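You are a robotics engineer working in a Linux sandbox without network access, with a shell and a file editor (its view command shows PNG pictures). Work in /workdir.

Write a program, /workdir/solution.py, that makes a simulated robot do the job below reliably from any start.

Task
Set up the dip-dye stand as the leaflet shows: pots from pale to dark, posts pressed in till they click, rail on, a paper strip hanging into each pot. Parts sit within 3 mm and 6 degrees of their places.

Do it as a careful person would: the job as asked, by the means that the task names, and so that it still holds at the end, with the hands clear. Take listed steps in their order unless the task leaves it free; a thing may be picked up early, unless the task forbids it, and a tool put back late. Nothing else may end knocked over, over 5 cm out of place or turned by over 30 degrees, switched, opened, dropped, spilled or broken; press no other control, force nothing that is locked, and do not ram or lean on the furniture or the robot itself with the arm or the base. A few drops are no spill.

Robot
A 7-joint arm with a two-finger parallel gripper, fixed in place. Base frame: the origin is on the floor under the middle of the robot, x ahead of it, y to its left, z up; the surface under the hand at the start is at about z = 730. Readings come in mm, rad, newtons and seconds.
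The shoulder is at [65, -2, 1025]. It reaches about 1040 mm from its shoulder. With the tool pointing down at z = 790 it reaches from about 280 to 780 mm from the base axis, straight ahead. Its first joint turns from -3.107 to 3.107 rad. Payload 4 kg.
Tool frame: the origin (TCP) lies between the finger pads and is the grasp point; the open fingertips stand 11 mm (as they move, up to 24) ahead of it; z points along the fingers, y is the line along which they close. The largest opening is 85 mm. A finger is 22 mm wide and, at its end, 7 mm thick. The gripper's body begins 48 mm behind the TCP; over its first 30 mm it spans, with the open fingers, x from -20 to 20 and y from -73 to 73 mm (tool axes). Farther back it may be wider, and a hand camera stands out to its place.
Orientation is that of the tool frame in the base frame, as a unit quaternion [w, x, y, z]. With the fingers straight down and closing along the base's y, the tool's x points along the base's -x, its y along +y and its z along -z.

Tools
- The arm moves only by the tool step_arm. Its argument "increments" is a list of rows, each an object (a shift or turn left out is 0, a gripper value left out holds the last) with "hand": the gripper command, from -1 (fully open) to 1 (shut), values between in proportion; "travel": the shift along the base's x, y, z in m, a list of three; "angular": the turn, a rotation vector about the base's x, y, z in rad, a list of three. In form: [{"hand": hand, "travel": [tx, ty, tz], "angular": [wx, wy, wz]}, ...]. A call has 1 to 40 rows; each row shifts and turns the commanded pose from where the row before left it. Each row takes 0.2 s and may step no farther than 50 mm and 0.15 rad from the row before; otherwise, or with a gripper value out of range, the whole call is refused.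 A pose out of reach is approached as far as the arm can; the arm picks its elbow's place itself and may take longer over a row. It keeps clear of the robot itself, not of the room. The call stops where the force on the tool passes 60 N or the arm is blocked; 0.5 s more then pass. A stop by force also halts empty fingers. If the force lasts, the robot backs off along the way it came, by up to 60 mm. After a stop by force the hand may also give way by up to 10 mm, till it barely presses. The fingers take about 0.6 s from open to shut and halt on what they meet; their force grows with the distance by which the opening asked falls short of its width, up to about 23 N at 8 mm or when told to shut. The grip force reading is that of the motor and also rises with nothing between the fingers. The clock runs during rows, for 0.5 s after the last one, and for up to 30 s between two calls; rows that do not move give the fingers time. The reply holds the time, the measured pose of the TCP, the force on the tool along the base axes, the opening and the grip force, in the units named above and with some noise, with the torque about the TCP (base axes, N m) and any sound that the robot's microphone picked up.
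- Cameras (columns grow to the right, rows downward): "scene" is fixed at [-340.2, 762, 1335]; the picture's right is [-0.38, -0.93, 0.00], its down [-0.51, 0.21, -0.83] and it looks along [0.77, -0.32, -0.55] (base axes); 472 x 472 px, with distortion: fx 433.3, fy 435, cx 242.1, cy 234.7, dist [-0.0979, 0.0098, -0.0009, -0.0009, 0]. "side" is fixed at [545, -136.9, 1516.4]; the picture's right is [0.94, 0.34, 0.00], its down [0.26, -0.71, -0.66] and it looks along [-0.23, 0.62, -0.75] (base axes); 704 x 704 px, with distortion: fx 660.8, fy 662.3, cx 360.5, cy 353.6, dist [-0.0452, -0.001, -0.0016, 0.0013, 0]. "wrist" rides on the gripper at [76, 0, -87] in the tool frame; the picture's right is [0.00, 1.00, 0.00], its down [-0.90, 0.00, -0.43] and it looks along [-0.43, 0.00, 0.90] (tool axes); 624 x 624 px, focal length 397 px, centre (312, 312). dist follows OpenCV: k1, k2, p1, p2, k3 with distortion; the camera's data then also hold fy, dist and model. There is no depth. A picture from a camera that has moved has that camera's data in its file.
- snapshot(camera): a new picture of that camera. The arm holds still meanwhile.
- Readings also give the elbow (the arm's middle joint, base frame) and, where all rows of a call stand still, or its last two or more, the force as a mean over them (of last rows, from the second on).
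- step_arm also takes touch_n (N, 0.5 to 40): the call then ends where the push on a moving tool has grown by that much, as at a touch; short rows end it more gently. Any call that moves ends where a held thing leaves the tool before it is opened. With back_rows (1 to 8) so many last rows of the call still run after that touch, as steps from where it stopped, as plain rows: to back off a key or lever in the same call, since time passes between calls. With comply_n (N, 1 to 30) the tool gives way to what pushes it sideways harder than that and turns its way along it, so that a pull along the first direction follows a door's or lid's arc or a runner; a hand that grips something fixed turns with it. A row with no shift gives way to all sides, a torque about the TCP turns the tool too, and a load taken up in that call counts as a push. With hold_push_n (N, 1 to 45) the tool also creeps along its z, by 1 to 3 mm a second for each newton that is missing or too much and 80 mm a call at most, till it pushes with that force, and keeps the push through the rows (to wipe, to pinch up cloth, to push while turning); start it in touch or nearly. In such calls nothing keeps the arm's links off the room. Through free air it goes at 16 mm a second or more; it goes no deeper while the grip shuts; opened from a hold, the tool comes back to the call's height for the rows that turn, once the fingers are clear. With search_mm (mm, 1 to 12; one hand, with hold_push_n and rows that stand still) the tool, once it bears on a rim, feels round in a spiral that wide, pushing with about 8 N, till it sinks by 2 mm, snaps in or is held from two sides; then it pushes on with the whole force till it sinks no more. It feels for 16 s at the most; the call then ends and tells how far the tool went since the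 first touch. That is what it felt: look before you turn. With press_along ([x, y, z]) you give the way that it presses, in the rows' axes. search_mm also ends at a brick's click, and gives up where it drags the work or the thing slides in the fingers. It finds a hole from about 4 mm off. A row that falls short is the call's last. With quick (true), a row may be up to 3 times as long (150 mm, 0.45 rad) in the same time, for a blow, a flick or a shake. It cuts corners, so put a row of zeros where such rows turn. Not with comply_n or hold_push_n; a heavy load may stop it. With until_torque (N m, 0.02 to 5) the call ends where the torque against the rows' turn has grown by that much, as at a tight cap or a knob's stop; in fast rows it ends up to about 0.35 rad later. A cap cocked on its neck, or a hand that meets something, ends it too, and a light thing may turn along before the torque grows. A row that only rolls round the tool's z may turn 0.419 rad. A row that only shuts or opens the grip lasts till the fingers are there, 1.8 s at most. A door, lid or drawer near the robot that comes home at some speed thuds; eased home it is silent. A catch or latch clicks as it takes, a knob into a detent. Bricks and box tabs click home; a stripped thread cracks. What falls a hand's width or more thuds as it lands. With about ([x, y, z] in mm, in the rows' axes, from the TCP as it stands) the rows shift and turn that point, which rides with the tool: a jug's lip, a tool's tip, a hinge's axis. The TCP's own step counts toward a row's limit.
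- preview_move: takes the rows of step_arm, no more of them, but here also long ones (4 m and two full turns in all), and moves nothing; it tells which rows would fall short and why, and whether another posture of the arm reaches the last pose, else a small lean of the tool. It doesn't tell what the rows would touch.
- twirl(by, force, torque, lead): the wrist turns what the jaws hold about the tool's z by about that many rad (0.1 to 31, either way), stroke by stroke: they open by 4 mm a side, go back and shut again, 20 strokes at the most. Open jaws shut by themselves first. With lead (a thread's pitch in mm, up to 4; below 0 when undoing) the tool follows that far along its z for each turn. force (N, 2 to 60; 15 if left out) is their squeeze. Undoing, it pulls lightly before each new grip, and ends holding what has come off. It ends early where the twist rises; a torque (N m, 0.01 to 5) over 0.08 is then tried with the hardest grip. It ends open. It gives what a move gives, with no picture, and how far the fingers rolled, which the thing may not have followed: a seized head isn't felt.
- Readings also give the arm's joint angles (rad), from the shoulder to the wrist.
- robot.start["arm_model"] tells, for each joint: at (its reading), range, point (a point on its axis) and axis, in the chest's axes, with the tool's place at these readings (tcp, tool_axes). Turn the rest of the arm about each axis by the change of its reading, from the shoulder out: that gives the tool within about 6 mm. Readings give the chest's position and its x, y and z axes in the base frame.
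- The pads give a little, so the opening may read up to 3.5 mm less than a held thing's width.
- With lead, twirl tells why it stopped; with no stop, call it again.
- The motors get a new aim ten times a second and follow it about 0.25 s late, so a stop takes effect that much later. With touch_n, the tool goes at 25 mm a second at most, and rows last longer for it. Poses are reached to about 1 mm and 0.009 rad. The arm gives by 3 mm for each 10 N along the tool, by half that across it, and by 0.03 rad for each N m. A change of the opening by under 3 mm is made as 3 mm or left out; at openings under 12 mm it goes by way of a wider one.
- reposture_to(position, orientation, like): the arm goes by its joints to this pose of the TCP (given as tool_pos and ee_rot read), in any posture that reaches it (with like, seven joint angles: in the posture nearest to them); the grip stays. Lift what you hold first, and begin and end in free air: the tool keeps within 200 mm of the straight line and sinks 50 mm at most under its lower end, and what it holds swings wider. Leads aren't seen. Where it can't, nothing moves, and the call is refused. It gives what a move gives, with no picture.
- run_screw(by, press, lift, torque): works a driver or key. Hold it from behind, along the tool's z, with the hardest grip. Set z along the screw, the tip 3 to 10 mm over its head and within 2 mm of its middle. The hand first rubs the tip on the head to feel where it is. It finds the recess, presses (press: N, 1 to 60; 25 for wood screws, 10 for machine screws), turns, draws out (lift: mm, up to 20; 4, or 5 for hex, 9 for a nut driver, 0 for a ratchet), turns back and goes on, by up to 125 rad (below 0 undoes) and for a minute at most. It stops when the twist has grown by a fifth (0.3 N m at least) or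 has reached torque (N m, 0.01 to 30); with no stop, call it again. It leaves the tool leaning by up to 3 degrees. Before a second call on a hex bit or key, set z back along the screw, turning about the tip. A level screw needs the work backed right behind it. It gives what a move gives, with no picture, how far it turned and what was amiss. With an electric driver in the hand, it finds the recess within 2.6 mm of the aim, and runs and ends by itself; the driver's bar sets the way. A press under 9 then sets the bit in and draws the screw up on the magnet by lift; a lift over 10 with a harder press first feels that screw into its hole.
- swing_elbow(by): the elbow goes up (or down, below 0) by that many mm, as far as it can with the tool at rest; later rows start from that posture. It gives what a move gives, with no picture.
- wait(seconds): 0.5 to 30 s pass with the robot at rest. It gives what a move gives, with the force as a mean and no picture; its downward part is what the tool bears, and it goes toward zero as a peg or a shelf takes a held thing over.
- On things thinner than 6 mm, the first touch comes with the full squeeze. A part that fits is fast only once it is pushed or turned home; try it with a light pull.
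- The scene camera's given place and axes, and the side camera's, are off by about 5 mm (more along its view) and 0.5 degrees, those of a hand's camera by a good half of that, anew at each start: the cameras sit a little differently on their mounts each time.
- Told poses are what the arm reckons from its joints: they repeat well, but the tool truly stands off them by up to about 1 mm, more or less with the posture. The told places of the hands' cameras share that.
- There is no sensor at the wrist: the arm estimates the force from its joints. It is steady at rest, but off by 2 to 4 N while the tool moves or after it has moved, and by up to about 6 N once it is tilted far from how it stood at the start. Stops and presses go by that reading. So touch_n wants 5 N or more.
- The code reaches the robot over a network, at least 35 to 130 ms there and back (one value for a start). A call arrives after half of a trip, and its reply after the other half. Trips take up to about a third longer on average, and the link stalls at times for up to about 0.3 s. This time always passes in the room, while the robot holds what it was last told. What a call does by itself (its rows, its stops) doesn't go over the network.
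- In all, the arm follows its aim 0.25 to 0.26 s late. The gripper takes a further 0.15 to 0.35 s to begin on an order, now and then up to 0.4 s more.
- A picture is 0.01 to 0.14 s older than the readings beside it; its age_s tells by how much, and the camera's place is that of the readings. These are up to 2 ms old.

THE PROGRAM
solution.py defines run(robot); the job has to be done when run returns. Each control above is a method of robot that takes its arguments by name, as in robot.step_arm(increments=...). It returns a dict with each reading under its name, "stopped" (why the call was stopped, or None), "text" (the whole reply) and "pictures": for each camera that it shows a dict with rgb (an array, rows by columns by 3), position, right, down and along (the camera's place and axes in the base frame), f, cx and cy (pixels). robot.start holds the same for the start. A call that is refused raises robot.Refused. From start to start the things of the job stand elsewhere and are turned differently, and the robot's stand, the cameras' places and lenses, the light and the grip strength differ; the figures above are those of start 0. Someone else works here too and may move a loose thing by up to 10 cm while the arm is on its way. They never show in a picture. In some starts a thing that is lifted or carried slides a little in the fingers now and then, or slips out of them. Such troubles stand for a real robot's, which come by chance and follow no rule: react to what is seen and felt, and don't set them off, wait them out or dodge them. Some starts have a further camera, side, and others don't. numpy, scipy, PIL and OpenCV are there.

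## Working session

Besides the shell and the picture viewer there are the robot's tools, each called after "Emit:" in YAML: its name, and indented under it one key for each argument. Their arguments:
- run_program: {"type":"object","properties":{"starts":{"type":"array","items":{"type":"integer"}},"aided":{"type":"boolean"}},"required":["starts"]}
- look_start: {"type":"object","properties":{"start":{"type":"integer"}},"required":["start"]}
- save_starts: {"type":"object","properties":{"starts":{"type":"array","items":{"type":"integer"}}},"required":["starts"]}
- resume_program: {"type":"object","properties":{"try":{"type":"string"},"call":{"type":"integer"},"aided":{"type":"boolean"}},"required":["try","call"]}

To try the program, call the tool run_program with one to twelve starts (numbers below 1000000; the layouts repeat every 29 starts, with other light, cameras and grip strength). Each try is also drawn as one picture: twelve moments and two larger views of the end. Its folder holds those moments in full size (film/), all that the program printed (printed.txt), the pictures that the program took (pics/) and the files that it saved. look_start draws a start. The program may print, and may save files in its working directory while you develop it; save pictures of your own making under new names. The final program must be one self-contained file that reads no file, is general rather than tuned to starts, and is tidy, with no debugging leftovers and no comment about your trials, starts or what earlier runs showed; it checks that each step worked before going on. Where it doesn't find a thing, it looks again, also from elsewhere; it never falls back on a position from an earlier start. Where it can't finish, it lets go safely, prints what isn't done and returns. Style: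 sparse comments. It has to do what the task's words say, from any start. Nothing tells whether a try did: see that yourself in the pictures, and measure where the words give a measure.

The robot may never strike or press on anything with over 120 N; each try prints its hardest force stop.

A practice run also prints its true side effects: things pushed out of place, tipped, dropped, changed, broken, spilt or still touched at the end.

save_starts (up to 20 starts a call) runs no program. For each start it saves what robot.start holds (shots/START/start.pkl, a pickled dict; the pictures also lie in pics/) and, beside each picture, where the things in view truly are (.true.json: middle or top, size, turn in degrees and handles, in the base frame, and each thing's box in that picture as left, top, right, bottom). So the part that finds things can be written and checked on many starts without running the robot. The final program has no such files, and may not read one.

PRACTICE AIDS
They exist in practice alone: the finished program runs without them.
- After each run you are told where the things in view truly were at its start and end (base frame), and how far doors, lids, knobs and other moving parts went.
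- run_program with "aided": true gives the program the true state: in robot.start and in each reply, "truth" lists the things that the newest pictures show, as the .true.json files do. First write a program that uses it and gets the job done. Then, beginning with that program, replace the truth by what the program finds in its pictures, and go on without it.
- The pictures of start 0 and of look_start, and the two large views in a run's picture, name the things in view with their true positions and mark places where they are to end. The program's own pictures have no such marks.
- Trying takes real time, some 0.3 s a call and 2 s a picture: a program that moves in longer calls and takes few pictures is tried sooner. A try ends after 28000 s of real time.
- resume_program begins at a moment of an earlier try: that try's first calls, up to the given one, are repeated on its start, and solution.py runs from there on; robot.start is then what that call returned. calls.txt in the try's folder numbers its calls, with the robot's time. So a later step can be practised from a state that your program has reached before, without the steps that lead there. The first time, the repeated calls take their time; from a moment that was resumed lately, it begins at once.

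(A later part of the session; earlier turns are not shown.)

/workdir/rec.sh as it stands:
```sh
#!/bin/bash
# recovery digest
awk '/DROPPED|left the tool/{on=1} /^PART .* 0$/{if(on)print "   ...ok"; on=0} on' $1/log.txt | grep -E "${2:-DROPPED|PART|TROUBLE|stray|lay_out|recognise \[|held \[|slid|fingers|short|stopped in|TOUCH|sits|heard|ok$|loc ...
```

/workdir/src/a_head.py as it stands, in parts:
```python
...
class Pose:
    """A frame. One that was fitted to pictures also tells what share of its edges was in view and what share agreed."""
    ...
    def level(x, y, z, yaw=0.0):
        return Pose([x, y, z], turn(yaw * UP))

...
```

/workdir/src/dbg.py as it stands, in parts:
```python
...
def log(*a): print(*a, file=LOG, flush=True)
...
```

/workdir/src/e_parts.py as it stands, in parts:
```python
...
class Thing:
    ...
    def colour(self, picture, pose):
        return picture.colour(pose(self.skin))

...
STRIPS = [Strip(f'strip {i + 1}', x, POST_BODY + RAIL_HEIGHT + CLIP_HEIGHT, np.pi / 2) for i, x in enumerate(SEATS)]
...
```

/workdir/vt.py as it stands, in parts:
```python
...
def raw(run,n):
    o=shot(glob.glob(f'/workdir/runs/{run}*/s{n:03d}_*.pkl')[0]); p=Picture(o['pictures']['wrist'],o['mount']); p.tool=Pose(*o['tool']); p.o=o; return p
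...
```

```bash
cd /workdir && grep -h "blocked" runs/*/log.txt | sed 's/np.float64//g; s/ \+/ /g' | cut -c1-330 | tail -8; grep -l "blocked" runs/*/log.txt; for s in 57 60; do echo "=== $s"; ./rec.sh runs/022_start$s "" 200 | awk '!(/stray/ && seen[substr($0,1,18)]++)' | head -75; done
```

```text
 send 12 {'touch_n': 8} None to [ 41. 645.4 755.8] err [-2.4 5.9 64.1] [ 1.3 -0.93 0.45] F [-1.3, 0.6, 0.5] w 30.0 q [ 0.8 2.1 -1.8 2.1 3. 1.4 -1. ] t 286.0 the upper arm leant on something, up to 69 N | hardest press of base, trunk or arm so far: 69 N | stops so far: 1 | stopped in row 5: the arm was blocked (upper arm on somet
 send 11 {} 30 to [ 14.3 695.9 816.5] err [-41.1 15.4 118.1] [-18.89 0.8 2.75] F [-1.8, -0.5, 0.0] w 30.4 q [ 1.8 0.7 0. 1.6 1. 0.2 -1.1] t 246.5 stops so far: 1 | stopped in row 5: the arm was blocked (arm near the robot's body); the commanded pose is now the measured one
 send 11 {} 30 to [ 14.3 695.6 815.9] err [-39.7 14.9 119.4] [-18.48 0.82 2.95] F [-1.3, 0.1, 0.1] w 29.9 q [ 1.8 0.7 0.1 1.6 1.1 0.1 -1.3] t 266.2 stops so far: 2 | stopped in row 5: the arm was blocked (arm near the robot's body); the commanded pose is now the measured one
 send 16 {} 85 to [282. 393.5 906.4] err [ 9.1 -0.3 54.6] [ 0.69 3.17 32.46] F [0.1, -0.9, -0.6] w 85.2 q [ 1.7 0.4 0.6 1.8 0.1 0.9 -1.1] t 10.0 stops so far: 1 | stopped in row 11: the arm was blocked (arm near the robot's body); the commanded pose is now the measured one
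runs/022_start51/log.txt
runs/022_start60/log.txt
runs/023_start106/log.txt
=== 57
DROPPED the post at the pale end 1 19 [275. -3. 202.]
TROUBLE dropped
PART the post at the pale end 1
 fingers 34.0 w 34.4 0.2 F [1.8, -0.8, 0.7] [649.7 234.8 958.3] 
 stray 111 0 [707.8 276. 838.6] yaw 0.00 tilt 0.24 seen 0.86 sup 0.87 0.82 True TRUE rail [707.0, 277.0, 799.0] yaw -53.0 tilt 0
 stray 25 1 [561.8 168.3 737.6] yaw 36.84 tilt 14.32 seen 0.83 sup 0.82 0.77 True TRUE rail [593.0, 192.0, 749.0] yaw -50.0 tilt 103
 locate 0.95 [268. 676.1 729.4] yaw 131.51 tilt 0.00 seen 1.00 sup 1.00
 lay_out [243. 642.5 742.4] yaw 76.51 tilt 0.00 seen 0.00 sup 0.00 [74. 0. 0.7] costs 47.091177483003776 0.0 0.0
 recognise [561.7 169.5 735.8] yaw 37.01 tilt 14.30 seen 0.73 sup 0.92 [-0.1 1.2 -1.9] TRUE rail [593.0, 192.0, 749.0] yaw -50.0 tilt 103
 recognise [562.2 168.7 736.5] yaw 37.15 tilt 14.29 seen 0.66 sup 0.80 [ 0.5 -0.8 0.7] TRUE rail [593.0, 192.0, 749.0] yaw -50.0 tilt 103
 fingers 0 w 17.6 37.9 F [-3.5, 0.4, 3.4] [603.9 201. 768.3] 
 send 18 {'touch_n': 6} None to [257.1 699.7 752.2] F [-1.4, 1.4, 3.5] w 17.6 t 219.4 stopped in row 17: TOUCH
 fingers 30 w 30.4 0.0 F [-1.1, 1.6, 2.5] [257.9 700.7 759.6] 
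 stray 25 1 [243.5 645.2 742.8] yaw 76.48 tilt 0.27 seen 1.00 sup 0.86 0.83 True TRUE rail [252.0, 683.0, 743.0] yaw -14.0 tilt 90
 stray 25 1 [239.8 646.1 746.1] yaw 72.35 tilt 6.11 seen 1.00 sup 0.54 0.51 True TRUE rail [252.0, 683.0, 743.0] yaw -14.0 tilt 90
 stray 25 1 [239.5 645.5 745.6] yaw 73.74 tilt 1.51 seen 1.00 sup 0.59 0.55 True TRUE rail [252.0, 683.0, 743.0] yaw -14.0 tilt 90
 recognise [242.6 644.3 742.3] yaw 76.29 tilt 0.34 seen 1.00 sup 0.88 [-0.9 -0.8 -0.5] TRUE rail [252.0, 683.0, 743.0] yaw -14.0 tilt 90
 recognise [243. 644.5 742.7] yaw 76.41 tilt 0.08 seen 1.00 sup 0.82 [0.4 0.2 0.5] TRUE rail [252.0, 683.0, 743.0] yaw -14.0 tilt 90
 fingers 0 w 17.6 37.1 F [-2.2, 0.0, 3.0] [239.9 633.7 755.5] 
 held [351.1 553.2 965.8] yaw -134.12 tilt 1.32 seen 1.00 sup 0.63 [-1.2 0.16 -0.32] [-0.53 -1.41 0. ] TRUE rail [350.0, 553.0, 926.0] yaw 124.0 tilt 1
 slid [353.2 555.2 962.1] yaw -134.12 tilt 1.49 seen 1.00 sup 0.83 [-4.01 0.23 -4.04] [-0.62 -1.55 -0. ]
 held [348.3 552.9 866.7] yaw -134.29 tilt 0.16 seen 1.00 sup 0.82 [ 0.23 -0.32 0.29] [-0.11 0.01 -0. ] TRUE rail [346.0, 551.0, 830.0] yaw 124.0 tilt 2
 short -3.2 miss 0.89
 send 12 {'touch_n': 25} None to [327.2 529.6 833.5] F [0.5, 0.1, 22.6] w 17.6 t 271.4 heard: snap
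 fingers 34.0 w 34.4 0.0 F [-1.3, 0.7, 0.8] [328.9 532.3 848.2] 
 sits [337.7 541.4 840.9] yaw 45.70 tilt 0.39 seen 1.00 sup 0.99 [-0.56 0.25 -0.91] [-0. 0.39] TRUE rail [339.0, 542.0, 802.0] yaw 124.0 tilt 0
 ...ok
DROPPED strip 4 5 13 [197. 23. 243.]
TROUBLE dropped
PART strip 4 1
 fingers 40.0 w 40.4 0.0 F [-0.1, 1.1, 1.7] [613.2 307.8 998.9] 
 stray 25 1 [548.5 219.3 731.2] yaw 8.72 tilt 16.80 seen 0.82 sup 0.64 0.62 True TRUE paper [598.0, 227.0, 751.0] yaw 96.0 tilt 103
 stray 25 1 [546.2 220. 739.9] yaw 7.94 tilt 11.02 seen 0.82 sup 0.80 0.78 True TRUE paper [598.0, 227.0, 751.0] yaw 96.0 tilt 103
 stray 25 1 [545.9 220.1 741.5] yaw 7.87 tilt 9.89 seen 0.82 sup 0.78 0.76 True TRUE paper [598.0, 227.0, 751.0] yaw 96.0 tilt 103
 stray 25 1 [546.3 220. 739.1] yaw 8.01 tilt 11.55 seen 0.82 sup 0.79 0.76 True TRUE paper [598.0, 227.0, 751.0] yaw 96.0 tilt 103
 recognise [546.5 220.4 739.3] yaw 7.80 tilt 11.01 seen 1.00 sup 0.62 [ 0.3 0.4 -0.7] TRUE paper [598.0, 227.0, 751.0] yaw 96.0 tilt 103
 send 12 {'touch_n': 8} None to [534.1 218.7 753.2] F [-2.0, 1.3, 4.0] w 39.2 t 482.0 stopped in row 12: TOUCH
TROUBLE something is in the way
PART strip 4 2
 stray 25 1 [548.8 219.2 729.9] yaw 8.78 tilt 17.79 seen 0.82 sup 0.62 0.52 True TRUE paper [598.0, 227.0, 751.0] yaw 96.0 tilt 103
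 stray 25 1 [545.8 220.1 741.5] yaw 7.84 tilt 10.09 seen 0.82 sup 0.75 0.65 True TRUE paper [598.0, 227.0, 751.0] yaw 96.0 tilt 103
 recognise [546.4 221.1 740.5] yaw 7.85 tilt 11.10 seen 1.00 sup 0.63 [0.2 1.1 0.1] TRUE paper [598.0, 227.0, 751.0] yaw 96.0 tilt 103
 send 12 {'touch_n': 8} None to [534. 219.4 754.4] F [-3.1, -0.1, 2.4] w 39.6 t 520.1 stopped in row 12: TOUCH
TROUBLE something is in the way
PART strip 4 3
 recognise [546.1 221.4 740.6] yaw 8.01 tilt 11.56 seen 1.00 sup 0.65 [-0. 1.3 -0.5] TRUE paper [598.0, 227.0, 751.0] yaw 96.0 tilt 103
 send 12 {'touch_n': 8} None to [533.6 219.7 754.4] F [-3.1, -0.3, 4.8] w 39.6 t 560.0 stopped in row 12: TOUCH
TROUBLE something is in the way
PART strip 4 4
 stray 25 1 [670.8 237.5 763.1] yaw -171.74 tilt 11.62 seen 0.93 sup 0.51 0.51 True TRUE paper [598.0, 227.0, 751.0] yaw 96.0 tilt 103
 stray 25 1 [546.7 220.1 740.6] yaw 7.97 tilt 11.40 seen 0.82 sup 0.81 0.51 True TRUE paper [598.0, 227.0, 751.0] yaw 96.0 tilt 103
 stray 25 1 [670.9 237.3 762.8] yaw -171.87 tilt 11.28 seen 0.93 sup 0.51 0.51 True TRUE paper [598.0, 227.0, 751.0] yaw 96.0 tilt 103
 stray 25 1 [546.5 220.1 741.7] yaw 7.88 tilt 10.24 seen 0.82 sup 0.80 0.5 True TRUE paper [598.0, 227.0, 751.0] yaw 96.0 tilt 103
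 stray 25 2 [627.2 239.8 742.2] yaw 36.67 tilt 0.18 seen 1.00 sup 0.55 0.52 True TRUE paper [598.0, 227.0, 751.0] yaw 96.0 tilt 103
 recognise [801.9 231.2 850.8] yaw 36.49 tilt 0.05 seen 1.00 sup 0.96 [0.1 0.4 1.1] TRUE paper [801.0, 231.0, 796.0] yaw -53.0 tilt 0
 recognise [801.6 231.5 850.1] yaw 36.49 tilt 0.03 seen 1.00 sup 0.87 [-0.3 0.3 -0.7] TRUE paper [801.0, 231.0, 796.0] yaw -53.0 tilt 0
 fingers 21.5 w 27.6 19.1 F [-0.6, 1.1, 1.6] [797. 228. 859.6] 
 held [495. 389.8 990.3] yaw 45.67 tilt 0.80 seen 1.00 sup 1.00 [0.39 0.42 0.15] [ 0.57 -0.12 0.01] TRUE paper [494.0, 390.0, 936.0] yaw -44.0 tilt 1
 send 29 {'touch_n': 7} None to [490.3 385.7 877.7] F [-0.9, 0.5, 3.0] w 27.6 t 615.7 stopped in row 29: TOUCH
 short -1.3 miss 0.81
 fingers 40.0 w 40.4 0.0 F [0.0, 0.0, 1.4] [490.9 386.9 884.2] 
 sits [495.6 391.2 874.5] yaw 45.91 tilt 0.08 seen 1.00 sup 0.85 [0.84 0.14 0.37] [0.1 0.08] TRUE paper [495.0, 391.0, 819.0] yaw -44.0 tilt 0
 ...ok
=== 60
DROPPED the post at the pale end 6 19 [151. 8. 202.]
TROUBLE dropped
PART the post at the pale end 1
 fingers 34.0 w 34.3 0.0 F [0.1, -2.6, -1.0] [350.5 398.3 958. ] 
 stray 25 1 [413. 432.6 736.5] yaw -93.66 tilt 0.93 seen 1.00 sup 0.84 0.83 True TRUE rail [410.0, 393.0, 739.0] yaw -3.0 tilt 90
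 stray 25 1 [412.9 432.7 737.1] yaw -93.54 tilt 0.36 seen 1.00 sup 0.84 0.83 True TRUE rail [410.0, 393.0, 739.0] yaw -3.0 tilt 90
 locate 0.93 [ 32.2 737.2 729.6] yaw 131.17 tilt 0.00 seen 1.00 sup 1.00
 lay_out [ 15.7 702.4 742.6] yaw 86.17 tilt 0.00 seen 0.00 sup 0.00 [74. 0. 0.35] costs 45.367894398697445 37.15722683040409 0.0
 recognise [412.4 434.9 734.6] yaw -93.52 tilt 0.89 seen 1.00 sup 0.84 [-0.6 2.3 -1.9] TRUE rail [410.0, 393.0, 739.0] yaw -3.0 tilt 90
 recognise [412.5 435.2 734.3] yaw -93.48 tilt 0.01 seen 1.00 sup 0.86 [ 0.2 0.2 -0.3] TRUE rail [410.0, 393.0, 739.0] yaw -3.0 tilt 90
 send 12 {'touch_n': 8} None to [408.6 369.6 754. ] F [1.4, 0.3, 1.0] w 29.9 t 205.8 stopped in row 12: TOUCH
 recognise [412.7 435.6 734.7] yaw -93.63 tilt 0.01 seen 0.73 sup 0.79 [0.2 0.5 0.4] TRUE rail [410.0, 393.0, 739.0] yaw -3.0 tilt 90
 fingers 0 w 17.7 39.3 F [2.2, -1.1, 4.2] [409.4 371.6 756.5] 
 send 18 {'touch_n': 6} None to [ 19.8 766.4 756.4] F [0.0, 0.5, 0.4] w 17.7 t 223.8 stopped in row 16: TOUCH
 fingers 30 w 30.4 0.1 F [-0.3, -0.3, 0.3] [ 19.4 767.2 764.7] 
 stray 25 1 [ 13.9 705.8 739.7] yaw 85.19 tilt 2.21 seen 1.00 sup 0.67 0.65 True TRUE rail [18.0, 746.0, 743.0] yaw 176.0 tilt 90
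 stray 25 1 [ 14.9 705.9 743. ] yaw 87.56 tilt 5.17 seen 1.00 sup 0.57 0.55 True TRUE rail [18.0, 746.0, 743.0] yaw 176.0 tilt 90
 stray 25 1 [ 15. 705.8 743.1] yaw 86.06 tilt 0.69 seen 1.00 sup 0.77 0.76 True TRUE rail [18.0, 746.0, 743.0] yaw 176.0 tilt 90
 send 11 {} 30 to [ 14.3 695.9 816.5] F [-1.8, -0.5, 0.0] w 30.4 t 246.5 stops so far: 1 | stopped in row 5: the arm was blocked (arm near the robot's body); 
TROUBLE the arm was stopped on its way
PART the post at the pale end 2
 stray 25 1 [ 14.1 705.7 739.5] yaw 85.12 tilt 2.48 seen 1.00 sup 0.66 0.55 True TRUE rail [18.0, 746.0, 743.0] yaw 176.0 tilt 90
 send 11 {} 30 to [ 14.3 695.6 815.9] F [-1.3, 0.1, 0.1] w 29.9 t 266.2 stops so far: 2 | stopped in row 5: the arm was blocked (arm near the robot's body); 
TROUBLE the arm was stopped on its way
PART the post at the pale end 3
 recognise [501.6 347.4 837.4] yaw 38.14 tilt 0.09 seen 1.00 sup 0.86 [-0.8 0.1 -1.2] TRUE rail [502.0, 348.0, 799.0] yaw -56.0 tilt 0
 recognise [501.6 347.5 838. ] yaw 38.14 tilt 0.03 seen 1.00 sup 0.84 [-0. 0. 0.6] TRUE rail [502.0, 348.0, 799.0] yaw -56.0 tilt 0
 fingers 0.0 w 18.0 40.1 F [1.1, -0.6, -0.3] [500.4 347.1 830.1] stops so far: 2
 held [127.9 619.3 965.6] yaw 40.74 tilt 0.99 seen 1.00 sup 0.75 [-0.12 -0.33 0.04] [-0.21 -0.59 -0. ] TRUE rail [128.0, 620.0, 927.0] yaw -53.0 tilt 0
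 slid [127.8 619.2 965.3] yaw 40.74 tilt 1.04 seen 1.00 sup 0.73 [-0.26 -0.33 -0.23] [-0.19 -0.65 0. ]
 held [128.4 620.2 867.3] yaw 40.88 tilt 0.73 seen 1.00 sup 0.81 [0.46 0.12 0.19] [0.17 0.71 0. ] TRUE rail [128.0, 621.0, 829.0] yaw -53.0 tilt 1
 send 15 {'touch_n': 7} None to [139.5 629.8 828.3] F [1.2, -2.3, -2.1] w 18.0 t 311.6 stops so far: 2 | stopped in row 10: TOUCH
 send 3 {'hold_push_n': 10, 'search_mm': 2.5, 'press_along': [0, 0, -1]} None to [139.3 629.6 842.9] F [0.3, -2.1, -0.2] w 18.0 t 315.8 the tool went since the first touch: [-0.5, 0.0, -9.7] | stops s
 short -0.4 miss 2.0
 send 12 {'touch_n': 25} None to [139.1 629.9 815.5] F [-1.2, -9.7, 22.5] w 18.0 t 318.8 heard: snap | stops so far: 2
 fingers 34.0 w 34.3 0.2 F [1.6, -0.5, -0.4] [139.5 630.1 831.2] stops so far: 2
 sits [140.2 630.6 842.1] yaw 40.57 tilt 0.24 seen 1.00 sup 0.87 [-0.02 0.2 -0.12] [-0. 0.24] TRUE rail [140.0, 631.0, 802.0] yaw -54.0 tilt 0
 ...ok
DROPPED strip 1 5 18 [204. -26. 243.]
TROUBLE dropped
PART strip 1 1
 fingers 40.0 w 40.5 0.1 F [-0.9, -1.6, 0.3] [358.9 335.9 999.5] stops so far: 2
 stray 125 0 [490.7 228.7 854.2] yaw 32.77 tilt 1.89 seen 0.30 sup 0.89 0.75 True TRUE paper [491.0, 228.0, 796.0] yaw -56.0 tilt 0
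 stray 25 1 [312.7 210.7 737.9] yaw 49.64 tilt 0.50 seen 0.75 sup 0.91 0.91 True TRUE paper [347.0, 252.0, 738.0] yaw -40.0 tilt 92
 stray 25 1 [320.4 219.8 737.9] yaw 49.57 tilt 0.49 seen 0.77 sup 0.67 0.66 True TRUE paper [347.0, 252.0, 738.0] yaw -40.0 tilt 92
 stray 25 1 [320.5 219.9 738.3] yaw 49.58 tilt 0.10 seen 0.77 sup 0.68 0.67 True TRUE paper [347.0, 252.0, 738.0] yaw -40.0 tilt 92
 stray 25 1 [312.8 210.7 738. ] yaw 49.69 tilt 0.47 seen 0.75 sup 0.91 0.91 True TRUE paper [347.0, 252.0, 738.0] yaw -40.0 tilt 92
 locate 0.93 [ 32.5 737. 729.4] yaw 131.17 tilt 0.00 seen 1.00 sup 1.00
 lay_out [ 16. 702.2 739.4] yaw 86.17 tilt 0.00 seen 0.00 sup 0.00 [10. 0. 0.17] costs 44.87989735882775 22.04513754363495 0.0
 recognise [312.5 210.3 737.4] yaw 49.56 tilt 0.44 seen 1.00 sup 0.86 [-0.2 -0.4 -0.6] TRUE paper [347.0, 252.0, 738.0] yaw -40.0 tilt 92
 recognise [313. 210.7 738.2] yaw 49.49 tilt 0.02 seen 1.00 sup 0.57 [0.5 0.3 0.8] TRUE paper [347.0, 252.0, 738.0] yaw -40.0 tilt 92
 fingers 21.5 w 27.2 23.8 F [1.3, -0.3, -1.5] [317. 214.9 759.4] stops so far: 2
 send 18 {'touch_n': 6} None to [ 16.3 708. 752.6] F [0.1, -1.1, -2.3] w 27.2 t 618.3 stops so far: 2 | stopped in row 15: TOUCH
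 fingers 39.5 w 39.3 0.0 F [-0.1, -0.9, -3.0] [ 17.3 708.6 763.2] stops so far: 2
 stray 25 1 [ 16.9 703.3 742.5] yaw 85.95 tilt 4.51 seen 1.00 sup 0.92 0.61 True TRUE paper [20.0, 757.0, 738.0] yaw -4.0 tilt 86
 stray 25 1 [ 26. 830.3 732.7] yaw -94.19 tilt 3.88 seen 1.00 sup 0.54 0.52 True TRUE paper [20.0, 757.0, 738.0] yaw -4.0 tilt 86
 stray 25 1 [ 17. 703.3 742.5] yaw 86.03 tilt 4.50 seen 1.00 sup 0.92 0.61 True TRUE paper [20.0, 757.0, 738.0] yaw -4.0 tilt 86
 stray 25 1 [ 24.6 810.3 732.4] yaw -94.24 tilt 5.37 seen 1.00 sup 0.54 0.53 True TRUE paper [20.0, 757.0, 738.0] yaw -4.0 tilt 86
 stray 25 1 [ 24.7 810.3 732.4] yaw -94.27 tilt 5.40 seen 1.00 sup 0.54 0.53 True TRUE paper [20.0, 757.0, 738.0] yaw -4.0 tilt 86
 stray 25 1 [ 26.1 830.3 733.1] yaw -94.24 tilt 3.45 seen 1.00 sup 0.54 0.52 True TRUE paper [20.0, 757.0, 738.0] yaw -4.0 tilt 86
 stray 25 2 [ 24.9 701.7 734. ] yaw 85.14 tilt 5.27 seen 1.00 sup 0.56 0.53 True TRUE paper [20.0, 757.0, 738.0] yaw -4.0 tilt 86
 recognise [ 16.9 702.9 742.5] yaw 86.08 tilt 4.41 seen 1.00 sup 0.78 [-0.1 -0.4 -0. ] TRUE paper [20.0, 757.0, 738.0] yaw -4.0 tilt 86
 recognise [ 16.9 703.4 741.6] yaw 85.95 tilt 4.32 seen 1.00 sup 0.79 [ 0. 0.6 -0.8] TRUE paper [20.0, 757.0, 738.0] yaw -4.0 tilt 86
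 fingers 21.5 w 27.2 24.2 F [-2.3, -0.8, -0.3] [ 16.2 694.1 758.5] stops so far: 2
 held [172.3 592.9 989.3] yaw -139.28 tilt 0.34 seen 1.00 sup 0.41 [ 0.15 0.04 -0.45] [-0.04 -0.21 -0.01] TRUE paper [173.0, 594.0, 936.0] yaw 131.0 tilt 2
 slid [172.5 593. 990.2] yaw -139.27 tilt 9.15 seen 1.00 sup 0.54 [-0.1 0.13 0.36] [ 0.05 -9.04 -0. ]
 send 29 {'touch_n': 7} None to [159.6 581.8 878.4] F [0.4, -0.9, 0.3] w 27.2 t 676.3 stops so far: 2 | stopped in row 6: TOUCH
 short 87.3 miss 0.31
 held [171. 592.2 989.8] yaw -139.12 tilt 0.34 seen 1.00 sup 0.37 [-0.27 -0.16 0.13] [-0.19 0.04 -0. ] TRUE paper [172.0, 594.0, 936.0] yaw 131.0 tilt 2
 slid [171.3 592.2 990.6] yaw -139.10 tilt 8.50 seen 1.00 sup 0.49 [-0.49 0.02 0.95] [-0. -8.58 -0. ]
TROUBLE it cannot be made out in the fingers
PART strip 1 2
 send 30 {'touch_n': 8} None to [ 16.3 693.7 753.4] F [-2.5, 0.4, 1.8] w 27.2 t 695.9 stops so far: 2 | stopped in row 30: TOUCH
 fingers 40.0 w 40.5 0.1 F [-1.4, 0.9, -0.5] [ 16.1 693.6 758.7] stops so far: 2
 stray 25 1 [ 25.3 829.2 732.3] yaw -93.99 tilt 3.78 seen 0.88 sup 0.62 0.58 True TRUE paper [20.0, 757.0, 738.0] yaw -4.0 tilt 86
```

```bash
cd /workdir && grep -n "PIC\|stray 25 1 \[ 16.9\|stray 25 1 \[ 17\|recognise \[" runs/022_start60/log.txt | sed 's/ \+/ /g' | cut -c1-150 | sed -n '/PIC 8[0-9]/,$p' | head -70; cat dev.py | head -40
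```

```text
414: PIC 80 look_at
416: PIC 81 look_at
418: PIC 82 look_at
422: PIC 83 recognise
423: recognise [ 15.2 706.1 742.1] yaw 86.02 tilt 2.09 seen 1.00 sup 0.72 [0.9 0.9 1.3] TRUE rail [18.0, 746.0, 743.0] yaw 176.0 tilt 90
425: PIC 84 recognise
426: recognise [ 14.9 706. 742.6] yaw 85.92 tilt 0.06 seen 1.00 sup 0.70 [-0.3 -0.1 0.4] TRUE rail [18.0, 746.0, 743.0] yaw 176.0 tilt 90
431: PIC 85 deliver
437: PIC 86 deliver
450: PIC 87 install
458: PIC 88 look_at
461: PIC 89 recognise
462: recognise [354.9 564.5 741.4] yaw 129.27 tilt 0.08 seen 0.78 sup 0.94 [ 0.1 -0.1 -0.5] TRUE slotted [355.0, 565.0, 736.0] yaw -51.0 tilt 0
464: PIC 90 recognise
465: recognise [355. 564.6 741.6] yaw 129.31 tilt 0.12 seen 0.49 sup 0.93 [0.1 0.1 0.2] TRUE slotted [355.0, 565.0, 736.0] yaw -51.0 tilt 0
469: PIC 91 deliver
476: PIC 92 deliver
491: PIC 93 install
497: PIC 94 look_at
501: PIC 95 recognise
502: recognise [456.5 204.1 850.6] yaw 34.01 tilt 0.02 seen 1.00 sup 0.92 [ 0.5 -0. 0.6] TRUE paper [456.0, 204.0, 796.0] yaw -56.0 tilt 0
504: PIC 96 recognise
505: recognise [456.5 203.9 850. ] yaw 34.32 tilt 0.08 seen 1.00 sup 0.92 [-0.1 -0.1 -0.6] TRUE paper [456.0, 204.0, 796.0] yaw -56.0 tilt 0
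517: PIC 97 look_at
520: PIC 98 look_at
522: PIC 99 look_at
530: PIC 100 look_at
534: PIC 101 recognise
535: recognise [312.5 210.3 737.4] yaw 49.56 tilt 0.44 seen 1.00 sup 0.86 [-0.2 -0.4 -0.6] TRUE paper [347.0, 252.0, 738.0] yaw -40.0 tilt 92
537: PIC 102 recognise
538: recognise [313. 210.7 738.2] yaw 49.49 tilt 0.02 seen 1.00 sup 0.57 [0.5 0.3 0.8] TRUE paper [347.0, 252.0, 738.0] yaw -40.0 tilt 92
546: PIC 103 look_at
549: PIC 104 look_at
551: PIC 105 look_at
552: stray 25 1 [ 16.9 703.3 742.5] yaw 85.95 tilt 4.51 seen 1.00 sup 0.92 0.61 True TRUE paper [20.0, 757.0, 738.0] yaw -4.0 tilt 86
554: stray 25 1 [ 17. 703.3 742.5] yaw 86.03 tilt 4.50 seen 1.00 sup 0.92 0.61 True TRUE paper [20.0, 757.0, 738.0] yaw -4.0 tilt 86
555: stray 25 1 [ 16.9 703.3 742.5] yaw 85.91 tilt 4.54 seen 1.00 sup 0.91 0.6 True TRUE paper [20.0, 757.0, 738.0] yaw -4.0 tilt 86
557: stray 25 1 [ 16.9 703.3 742.5] yaw 85.95 tilt 4.54 seen 1.00 sup 0.91 0.6 True TRUE paper [20.0, 757.0, 738.0] yaw -4.0 tilt 86
559: stray 25 1 [ 16.9 703.2 741.9] yaw 85.93 tilt 4.12 seen 1.00 sup 0.91 0.6 True TRUE paper [20.0, 757.0, 738.0] yaw -4.0 tilt 86
564: PIC 106 recognise
565: recognise [ 16.9 702.9 742.5] yaw 86.08 tilt 4.41 seen 1.00 sup 0.78 [-0.1 -0.4 -0. ] TRUE paper [20.0, 757.0, 738.0] yaw -4.0 tilt 86
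567: PIC 107 recognise
568: recognise [ 16.9 703.4 741.6] yaw 85.95 tilt 4.32 seen 1.00 sup 0.79 [ 0. 0.6 -0.8] TRUE paper [20.0, 757.0, 738.0] yaw -4.0 tilt 86
573: PIC 108 deliver
590: PIC 109 deliver
603: PIC 110 look_at
605: PIC 111 look_at
607: PIC 112 look_at
609: stray 25 1 [ 17.7 714.9 742.6] yaw 86.30 tilt 6.00 seen 0.96 sup 0.65 0.63 True TRUE paper [20.0, 757.0, 738.0] yaw -4.0 tilt 86
613: PIC 113 recognise
614: recognise [ 17.2 714.8 740.5] yaw 86.16 tilt 6.01 seen 1.00 sup 0.62 [-0.5 -0.2 -2. ] TRUE paper [20.0, 757.0, 738.0] yaw -4.0 tilt 86
616: PIC 114 recognise
617: recognise [ 17.3 715.6 739.8] yaw 86.14 tilt 5.99 seen 1.00 sup 0.63 [ 0.1 0.8 -0.7] TRUE paper [20.0, 757.0, 738.0] yaw -4.0 tilt 86
622: PIC 115 deliver
636: PIC 116 look_at
638: PIC 117 look_at
640: PIC 118 look_at
644: PIC 119 recognise
645: recognise [490.3 227.5 847.2] yaw 34.06 tilt 0.01 seen 1.00 sup 0.89 [-0.4 -0.3 -2.7] TRUE paper [491.0, 228.0, 796.0] yaw -56.0 tilt 0
647: PIC 120 recognise
648: recognise [490.9 227.5 849. ] yaw 34.05 tilt 0.05 seen 1.00 sup 0.96 [0.7 0.1 1.8] TRUE paper [491.0, 228.0, 796.0] yaw -56.0 tilt 0
653: PIC 121 deliver
669: PIC 122 install
676: PIC 123 recognise
677: recognise [525.5 251.5 848.3] yaw 33.90 tilt 0.02 seen 1.00 sup 0.87 [ 0.2 0.1 -1.7] TRUE paper [525.0, 252.0, 796.0] yaw -56.0 tilt 0
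679: PIC 124 recognise
680: recognise [525.4 251. 848.3] yaw 33.86 tilt 0.06 seen 1.00 sup 0.96 [-0.2 -0.5 0. ] TRUE paper [525.0, 252.0, 796.0] yaw -56.0 tilt 0
684: PIC 125 deliver
701: PIC 126 install
708: PIC 127 recognise
import numpy as np, cv2, pickle, json
def load(f): return pickle.load(open(f,'rb'))
def loadpic(f):
    d=json.load(open(f.replace('.png','.json')))
    for k in ('position','right','down','along','dist'):
        if k in d: d[k]=np.array(d[k],float)
    d['rgb']=cv2.imread(f)[:,:,::-1].copy()
    return d
def proj(pic,P):
    d=np.asarray(P,float)-pic['position']
    z=d@pic['along']; x=d@pic['right']/z; y=d@pic['down']/z
    if 'dist' in pic:
        k1,k2,p1,p2,k3=pic['dist']; r2=x*x+y*y; g=1+k1*r2+k2*r2**2+k3*r2**3
        x,y=x*g+2*p1*x*y+p2*(r2+2*x*x),y*g+p1*(r2+2*y*y)+2*p2*x*y
    return np.stack([pic['f']*x+pic['cx'],pic.get('fy',pic['f'])*y+pic['cy']],-1)
def ray(pic,uv):
    uv=np.asarray(uv,float)
    return pic['along']+((uv[...,0:1]-pic['cx'])*pic['right']+(uv[...,1:2]-pic['cy'])*pic['down'])/pic['f']
def onz(pic,uv,z):
    r=ray(pic,uv); return pic['position']+r*((z-pic['position'][2])/r[...,2:3])
def rect(pic,c,ex,ey,w,h,s=4,grid=10):
    xs=(np.arange(int(w*s))-w*s/2+.5)/s; ys=(np.arange(int(h*s))-h*s/2+.5)/s
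    P=np.array(c,float)+xs[None,:,None]*np.array(ex)+(-ys[:,None,None])*np.array(ey)
    uv=proj(pic,P).astype(np.float32)
    im=cv2.remap(pic['rgb'][:,:,::-1].copy(),uv[...,0],uv[...,1],cv2.INTER_CUBIC)
    if grid:
        for x in range(-int(w/2/grid)*grid,int(w/2)+1,grid):
            X=int((x+w/2)*s); cv2.line(im,(X,0),(X,8),(0,255,0),1)
            if x%(2*grid)==0: cv2.putText(im,str(x),(X-10,20),0,.35,(0,255,0),1)
        for y in range(-int(h/2/grid)*grid,int(h/2)+1,grid):
            Y=int((-y+h/2)*s); cv2.line(im,(0,Y),(8,Y),(0,255,0),1); cv2.putText(im,str(y),(10,Y+4),0,.35,(0,255,0),1)
    return im
def ax(deg):
    a=np.radians(deg); return np.array([np.cos(a),np.sin(a),0]),np.array([-np.sin(a),np.cos(a),0])
import glob, os
def shot(f):
    r=load(f)
    for p in r['pictures'].values(): p['rgb']=cv2.imdecode(p['rgb'],1)
    return r
def sheet(ims,cols,out,sz=None,labels=None):
```

```bash
cd /workdir && sed -n 40,70p dev.py; python - <<'E'
from vt import *
ims=[raw('022_start60',n).o['pictures']['wrist']['rgb'][:,:,::-1] for n in (98,101,103,104,106,108)]
cv2.imwrite('pics/v1.png',np.vstack([np.hstack([cv2.resize(i,(480,480)) for i in ims[k:k+3]]) for k in (0,3)]))
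for n in (97,98,99):
    p=raw('022_start60',n); print(p.colour(Pose.level(312.7,210.7,737.9,np.radians(49.6))(STRIPS[0].ways[0].skin)))
for n in (103,104,105):
    p=raw('022_start60',n); print(p.colour(Pose.level(16.9,703.3,738,np.radians(86))(STRIPS[0].ways[0].skin)))
E
```

```text
def sheet(ims,cols,out,sz=None,labels=None):
    ims=[cv2.resize(i,(sz,sz),interpolation=cv2.INTER_AREA) if sz else np.ascontiguousarray(i) for i in ims]
    if labels:
        for i,l in zip(ims,labels): cv2.putText(i,str(l),(3,14),0,.45,(0,255,255),1)
    while len(ims)%cols: ims.append(np.zeros_like(ims[0]))
    cv2.imwrite(out,np.vstack([np.hstack(ims[i:i+cols]) for i in range(0,len(ims),cols)]))
def show(run,nums,cols=3,sz=None,out='pics/a.png'):
    fs=[glob.glob(f'runs/{run}/s{n:03d}_*.pkl')[0] for n in nums]
    sheet([list(shot(f)['pictures'].values())[0]['rgb'][:,:,::-1] for f in fs],cols,out,sz,[os.path.basename(f)[:-4] for f in fs])
[255.73 255.73 255.73]
[255.62 255.78 255.7 ]
[166.35 183.63 198.29]
[250.64 255.84 255.73]
[224.29 239.16 244.93]
[254.88 255.8  255.79]
```

View /workdir/pics/v1.png

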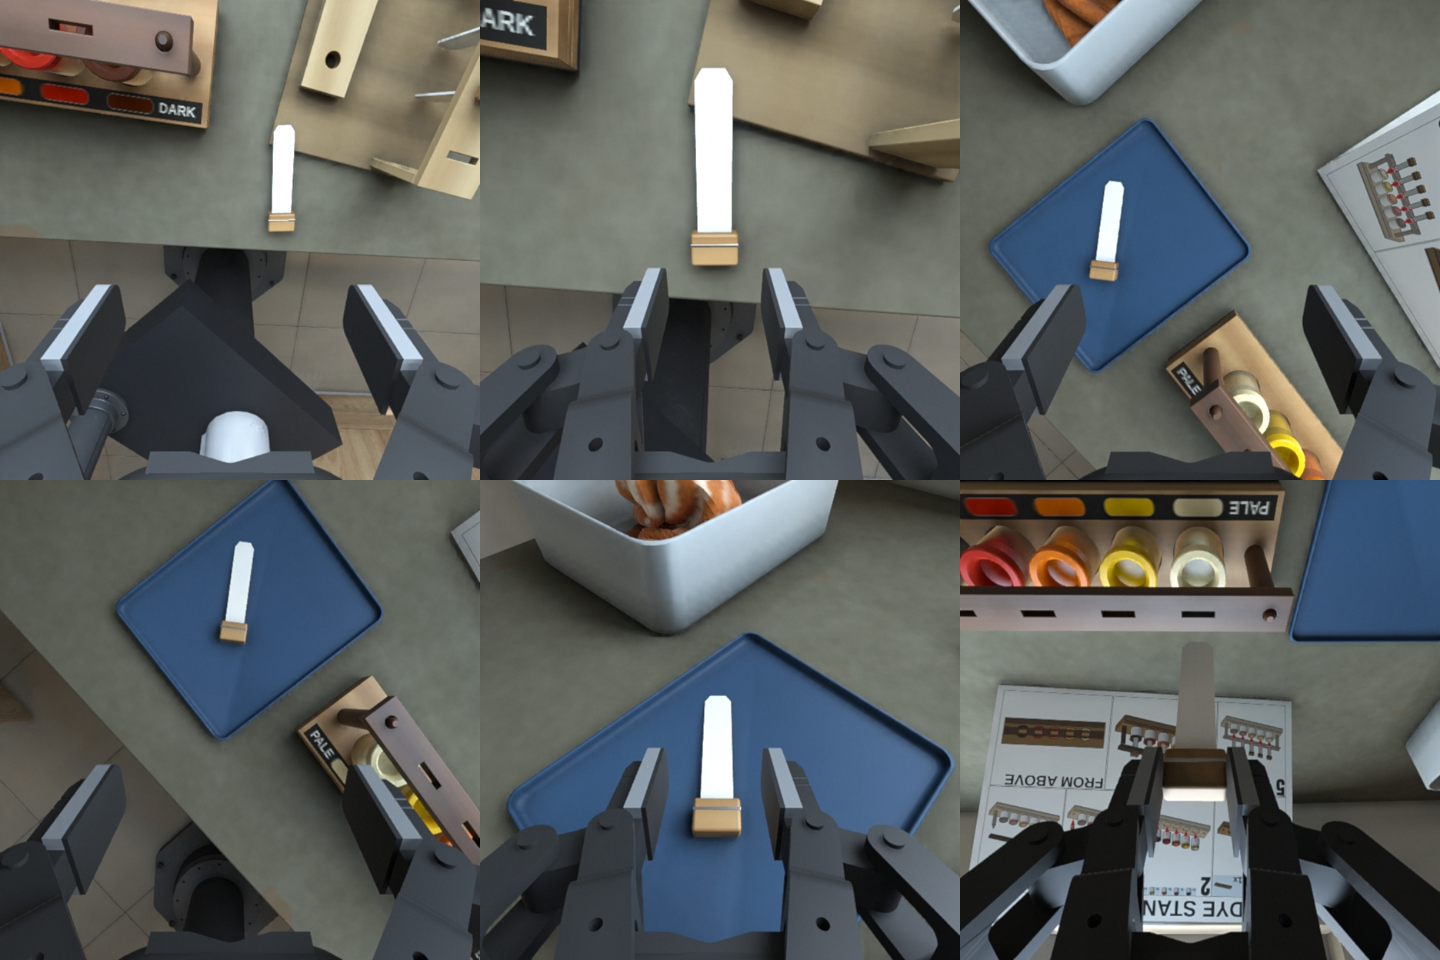

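```bash
cd /workdir && python - <<'E'
import glob,re,numpy as np
P=[];S=[]
for f in glob.glob('runs/0[12]*/log.txt'):
    first={2:1,5:1}
    for l in open(f):
        if 'in holder' in l:
            v=[float(x) for x in re.findall(r'\d\.\d+',l.replace('np.float64',''))]
            if len(v) in first and first.pop(len(v)): (P if len(v)==2 else S).extend(v)
            elif v: print(f,v)
print(np.sort(P)[:12],np.sort(S)[:16],len(P),len(S))
E
```

```text
runs/020_start35/log.txt [0.23, 0.17]
runs/020_start35/log.txt [0.27, 0.18]
runs/020_start35/log.txt [0.24, 0.15]
runs/020_start35/log.txt [0.24, 0.0]
runs/020_start35/log.txt [0.26, 0.18]
runs/020_start35/log.txt [0.32, 0.22]
runs/020_start35/log.txt [0.19, 0.18]
runs/020_start35/log.txt [0.27, 0.0]
runs/020_start35/log.txt [0.24, 0.21]
runs/020_start35/log.txt [0.33, 0.32]
runs/020_start35/log.txt [0.21, 0.18]
runs/020_start35/log.txt [0.22, 0.0]
runs/020_start35/log.txt [0.23, 0.21]
runs/020_start35/log.txt [0.46, 0.18]
runs/020_start35/log.txt [0.24, 0.16]
runs/020_start35/log.txt [0.23, 0.0]
runs/020_start35/log.txt [0.21, 0.2]
runs/020_start35/log.txt [0.29, 0.3]
runs/020_start35/log.txt [0.24, 0.19]
runs/020_start35/log.txt [0.24, 0.0]
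runs/020_start35/log.txt [0.26, 0.19]
runs/020_start35/log.txt [0.14, 0.26]
runs/020_start35/log.txt [0.19, 0.19]
runs/020_start35/log.txt [0.2, 0.0]
runs/020_start35/log.txt [0.19, 0.19]
runs/020_start35/log.txt [0.27, 0.2]
runs/020_start35/log.txt [0.27, 0.14]
runs/020_start35/log.txt [0.2, 0.0]
runs/016_start27/log.txt [0.0, 0.67, 0.36, 0.38, 0.24]
runs/016_start27/log.txt [0.0, 0.0, 0.36, 0.36, 0.2]
runs/016_start27/log.txt [0.58, 0.24, 0.36, 0.23, 0.13]
runs/014_start14/log.txt [0.2, 0.05]
runs/014_start14/log.txt [0.23, 0.06]
runs/014_start14/log.txt [0.13, 0.06]
runs/014_start14/log.txt [0.22, 0.0]
runs/022_start52/log.txt [0.3, 0.13, 0.32, 0.3, 0.25]
runs/022_start52/log.txt [0.3, 0.13, 0.3, 0.3, 0.25]
runs/022_start52/log.txt [0.3, 0.13, 0.34, 0.3, 0.27]
runs/022_start52/log.txt [0.3, 0.13, 0.32, 0.3, 0.25]
runs/022_start52/log.txt [0.3, 0.13, 0.34, 0.3, 0.25]
runs/022_start56/log.txt [0.62, 0.83, 0.81, 0.98, 0.96]
runs/022_start56/log.txt [0.62, 0.83, 0.87, 0.89, 0.96]
runs/022_start56/log.txt [0.62, 0.81, 0.89, 1.0, 0.91]
runs/022_start56/log.txt [0.5, 0.85, 0.83, 0.91, 0.92]
runs/022_start56/log.txt [0.5, 0.94, 0.79, 0.83, 0.83]
runs/022_start56/log.txt [0.57, 0.92, 0.75, 0.98, 0.91]
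runs/022_start56/log.txt [0.67, 0.83, 0.81, 0.85, 0.96]
runs/022_start53/log.txt [0.19, 0.13]
runs/022_start57/log.txt [0.3, 0.35, 0.45, 0.23, 0.23]
runs/022_start57/log.txt [0.26, 0.35, 0.36, 0.23, 0.23]
runs/022_start50/log.txt [0.07, 0.07]
runs/014_start9/log.txt [0.33, 0.85, 0.96, 1.0, 1.0]
runs/014_start9/log.txt [0.32, 0.3, 0.3, 0.13, 0.32]
runs/014_start9/log.txt [0.32, 0.3, 0.36, 0.13, 0.3]
runs/014_start9/log.txt [0.2, 0.17, 0.15, 0.15, 0.0]
runs/014_start9/log.txt [0.36, 0.36, 0.34, 0.39, 0.43]
runs/014_start10/log.txt [0.23, 0.34, 0.4, 0.13, 0.85]
runs/014_start10/log.txt [0.25, 0.42, 0.43, 0.13, 0.32]
runs/014_start10/log.txt [0.25, 0.36, 0.42, 0.11, 0.32]
runs/014_start10/log.txt [0.4, 0.38, 0.34, 0.34, 0.15]
runs/014_start10/log.txt [0.25, 0.36, 0.36, 0.36, 0.36]
runs/022_start55/log.txt [0.32, 0.46, 0.43, 0.3, 0.25]
runs/022_start55/log.txt [0.34, 0.37, 0.34, 0.25, 0.25]
runs/022_start55/log.txt [0.32, 0.35, 0.36, 0.26, 0.3]
runs/022_start55/log.txt [0.3, 0.37, 0.34, 0.28, 0.25]
runs/022_start55/log.txt [0.32, 0.41, 0.4, 0.32, 0.25]
runs/022_start60/log.txt [0.14, 0.09]
runs/022_start60/log.txt [0.3, 0.3, 0.2, 0.3, 0.06]
runs/019_start35/log.txt [0.87, 0.94, 0.91, 1.0, 0.94]
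runs/020_start36/log.txt [0.16, 0.14]
runs/020_start36/log.txt [0.13, 0.18]
runs/020_start36/log.txt [0.16, 0.27]
runs/020_start36/log.txt [0.0, 0.26]
runs/020_start36/log.txt [0.58, 0.14]
runs/020_start36/log.txt [0.2, 0.16]
runs/020_start36/log.txt [0.11, 0.16]
runs/020_start36/log.txt [0.16, 0.25]
runs/020_start36/log.txt [0.0, 0.28]
runs/020_start36/log.txt [0.41, 0.2]
runs/020_start36/log.txt [0.15, 0.17]
runs/020_start36/log.txt [0.2, 0.16]
runs/020_start36/log.txt [0.15, 0.27]
runs/020_start36/log.txt [1.0, 0.22]
runs/020_start36/log.txt [0.23, 0.15]
runs/020_start36/log.txt [0.18, 0.15]
runs/020_start36/log.txt [0.14, 0.27]
runs/020_start36/log.txt [0.25, 0.27]
runs/020_start36/log.txt [0.62, 0.15]
runs/020_start36/log.txt [0.18, 0.2]
runs/020_start36/log.txt [0.12, 0.18]
runs/020_start36/log.txt [0.14, 0.27]
runs/020_start36/log.txt [0.0, 0.22]
runs/020_start36/log.txt [0.83, 0.14]
runs/020_start36/log.txt [0.22, 0.22]
runs/020_start36/log.txt [0.19, 0.16]
runs/020_start36/log.txt [0.15, 0.25]
runs/020_start36/log.txt [0.0, 0.23]
runs/020_start36/log.txt [0.58, 0.17]
runs/020_start36/log.txt [0.37, 0.18]
runs/020_start36/log.txt [0.25, 0.18]
runs/020_start36/log.txt [0.15, 0.29]
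runs/020_start36/log.txt [0.0, 0.26]
runs/020_start36/log.txt [0.59, 0.13]
[0.71 0.73 0.75 0.76 0.78 0.79 0.81 0.83 0.84 0.84 0.85 0.86] [0.   0.   0.68 0.7  0.72 0.72 0.72 0.72 0.72 0.72 0.72 0.74 0.74 0.74
 0.74 0.74] 138 270
```

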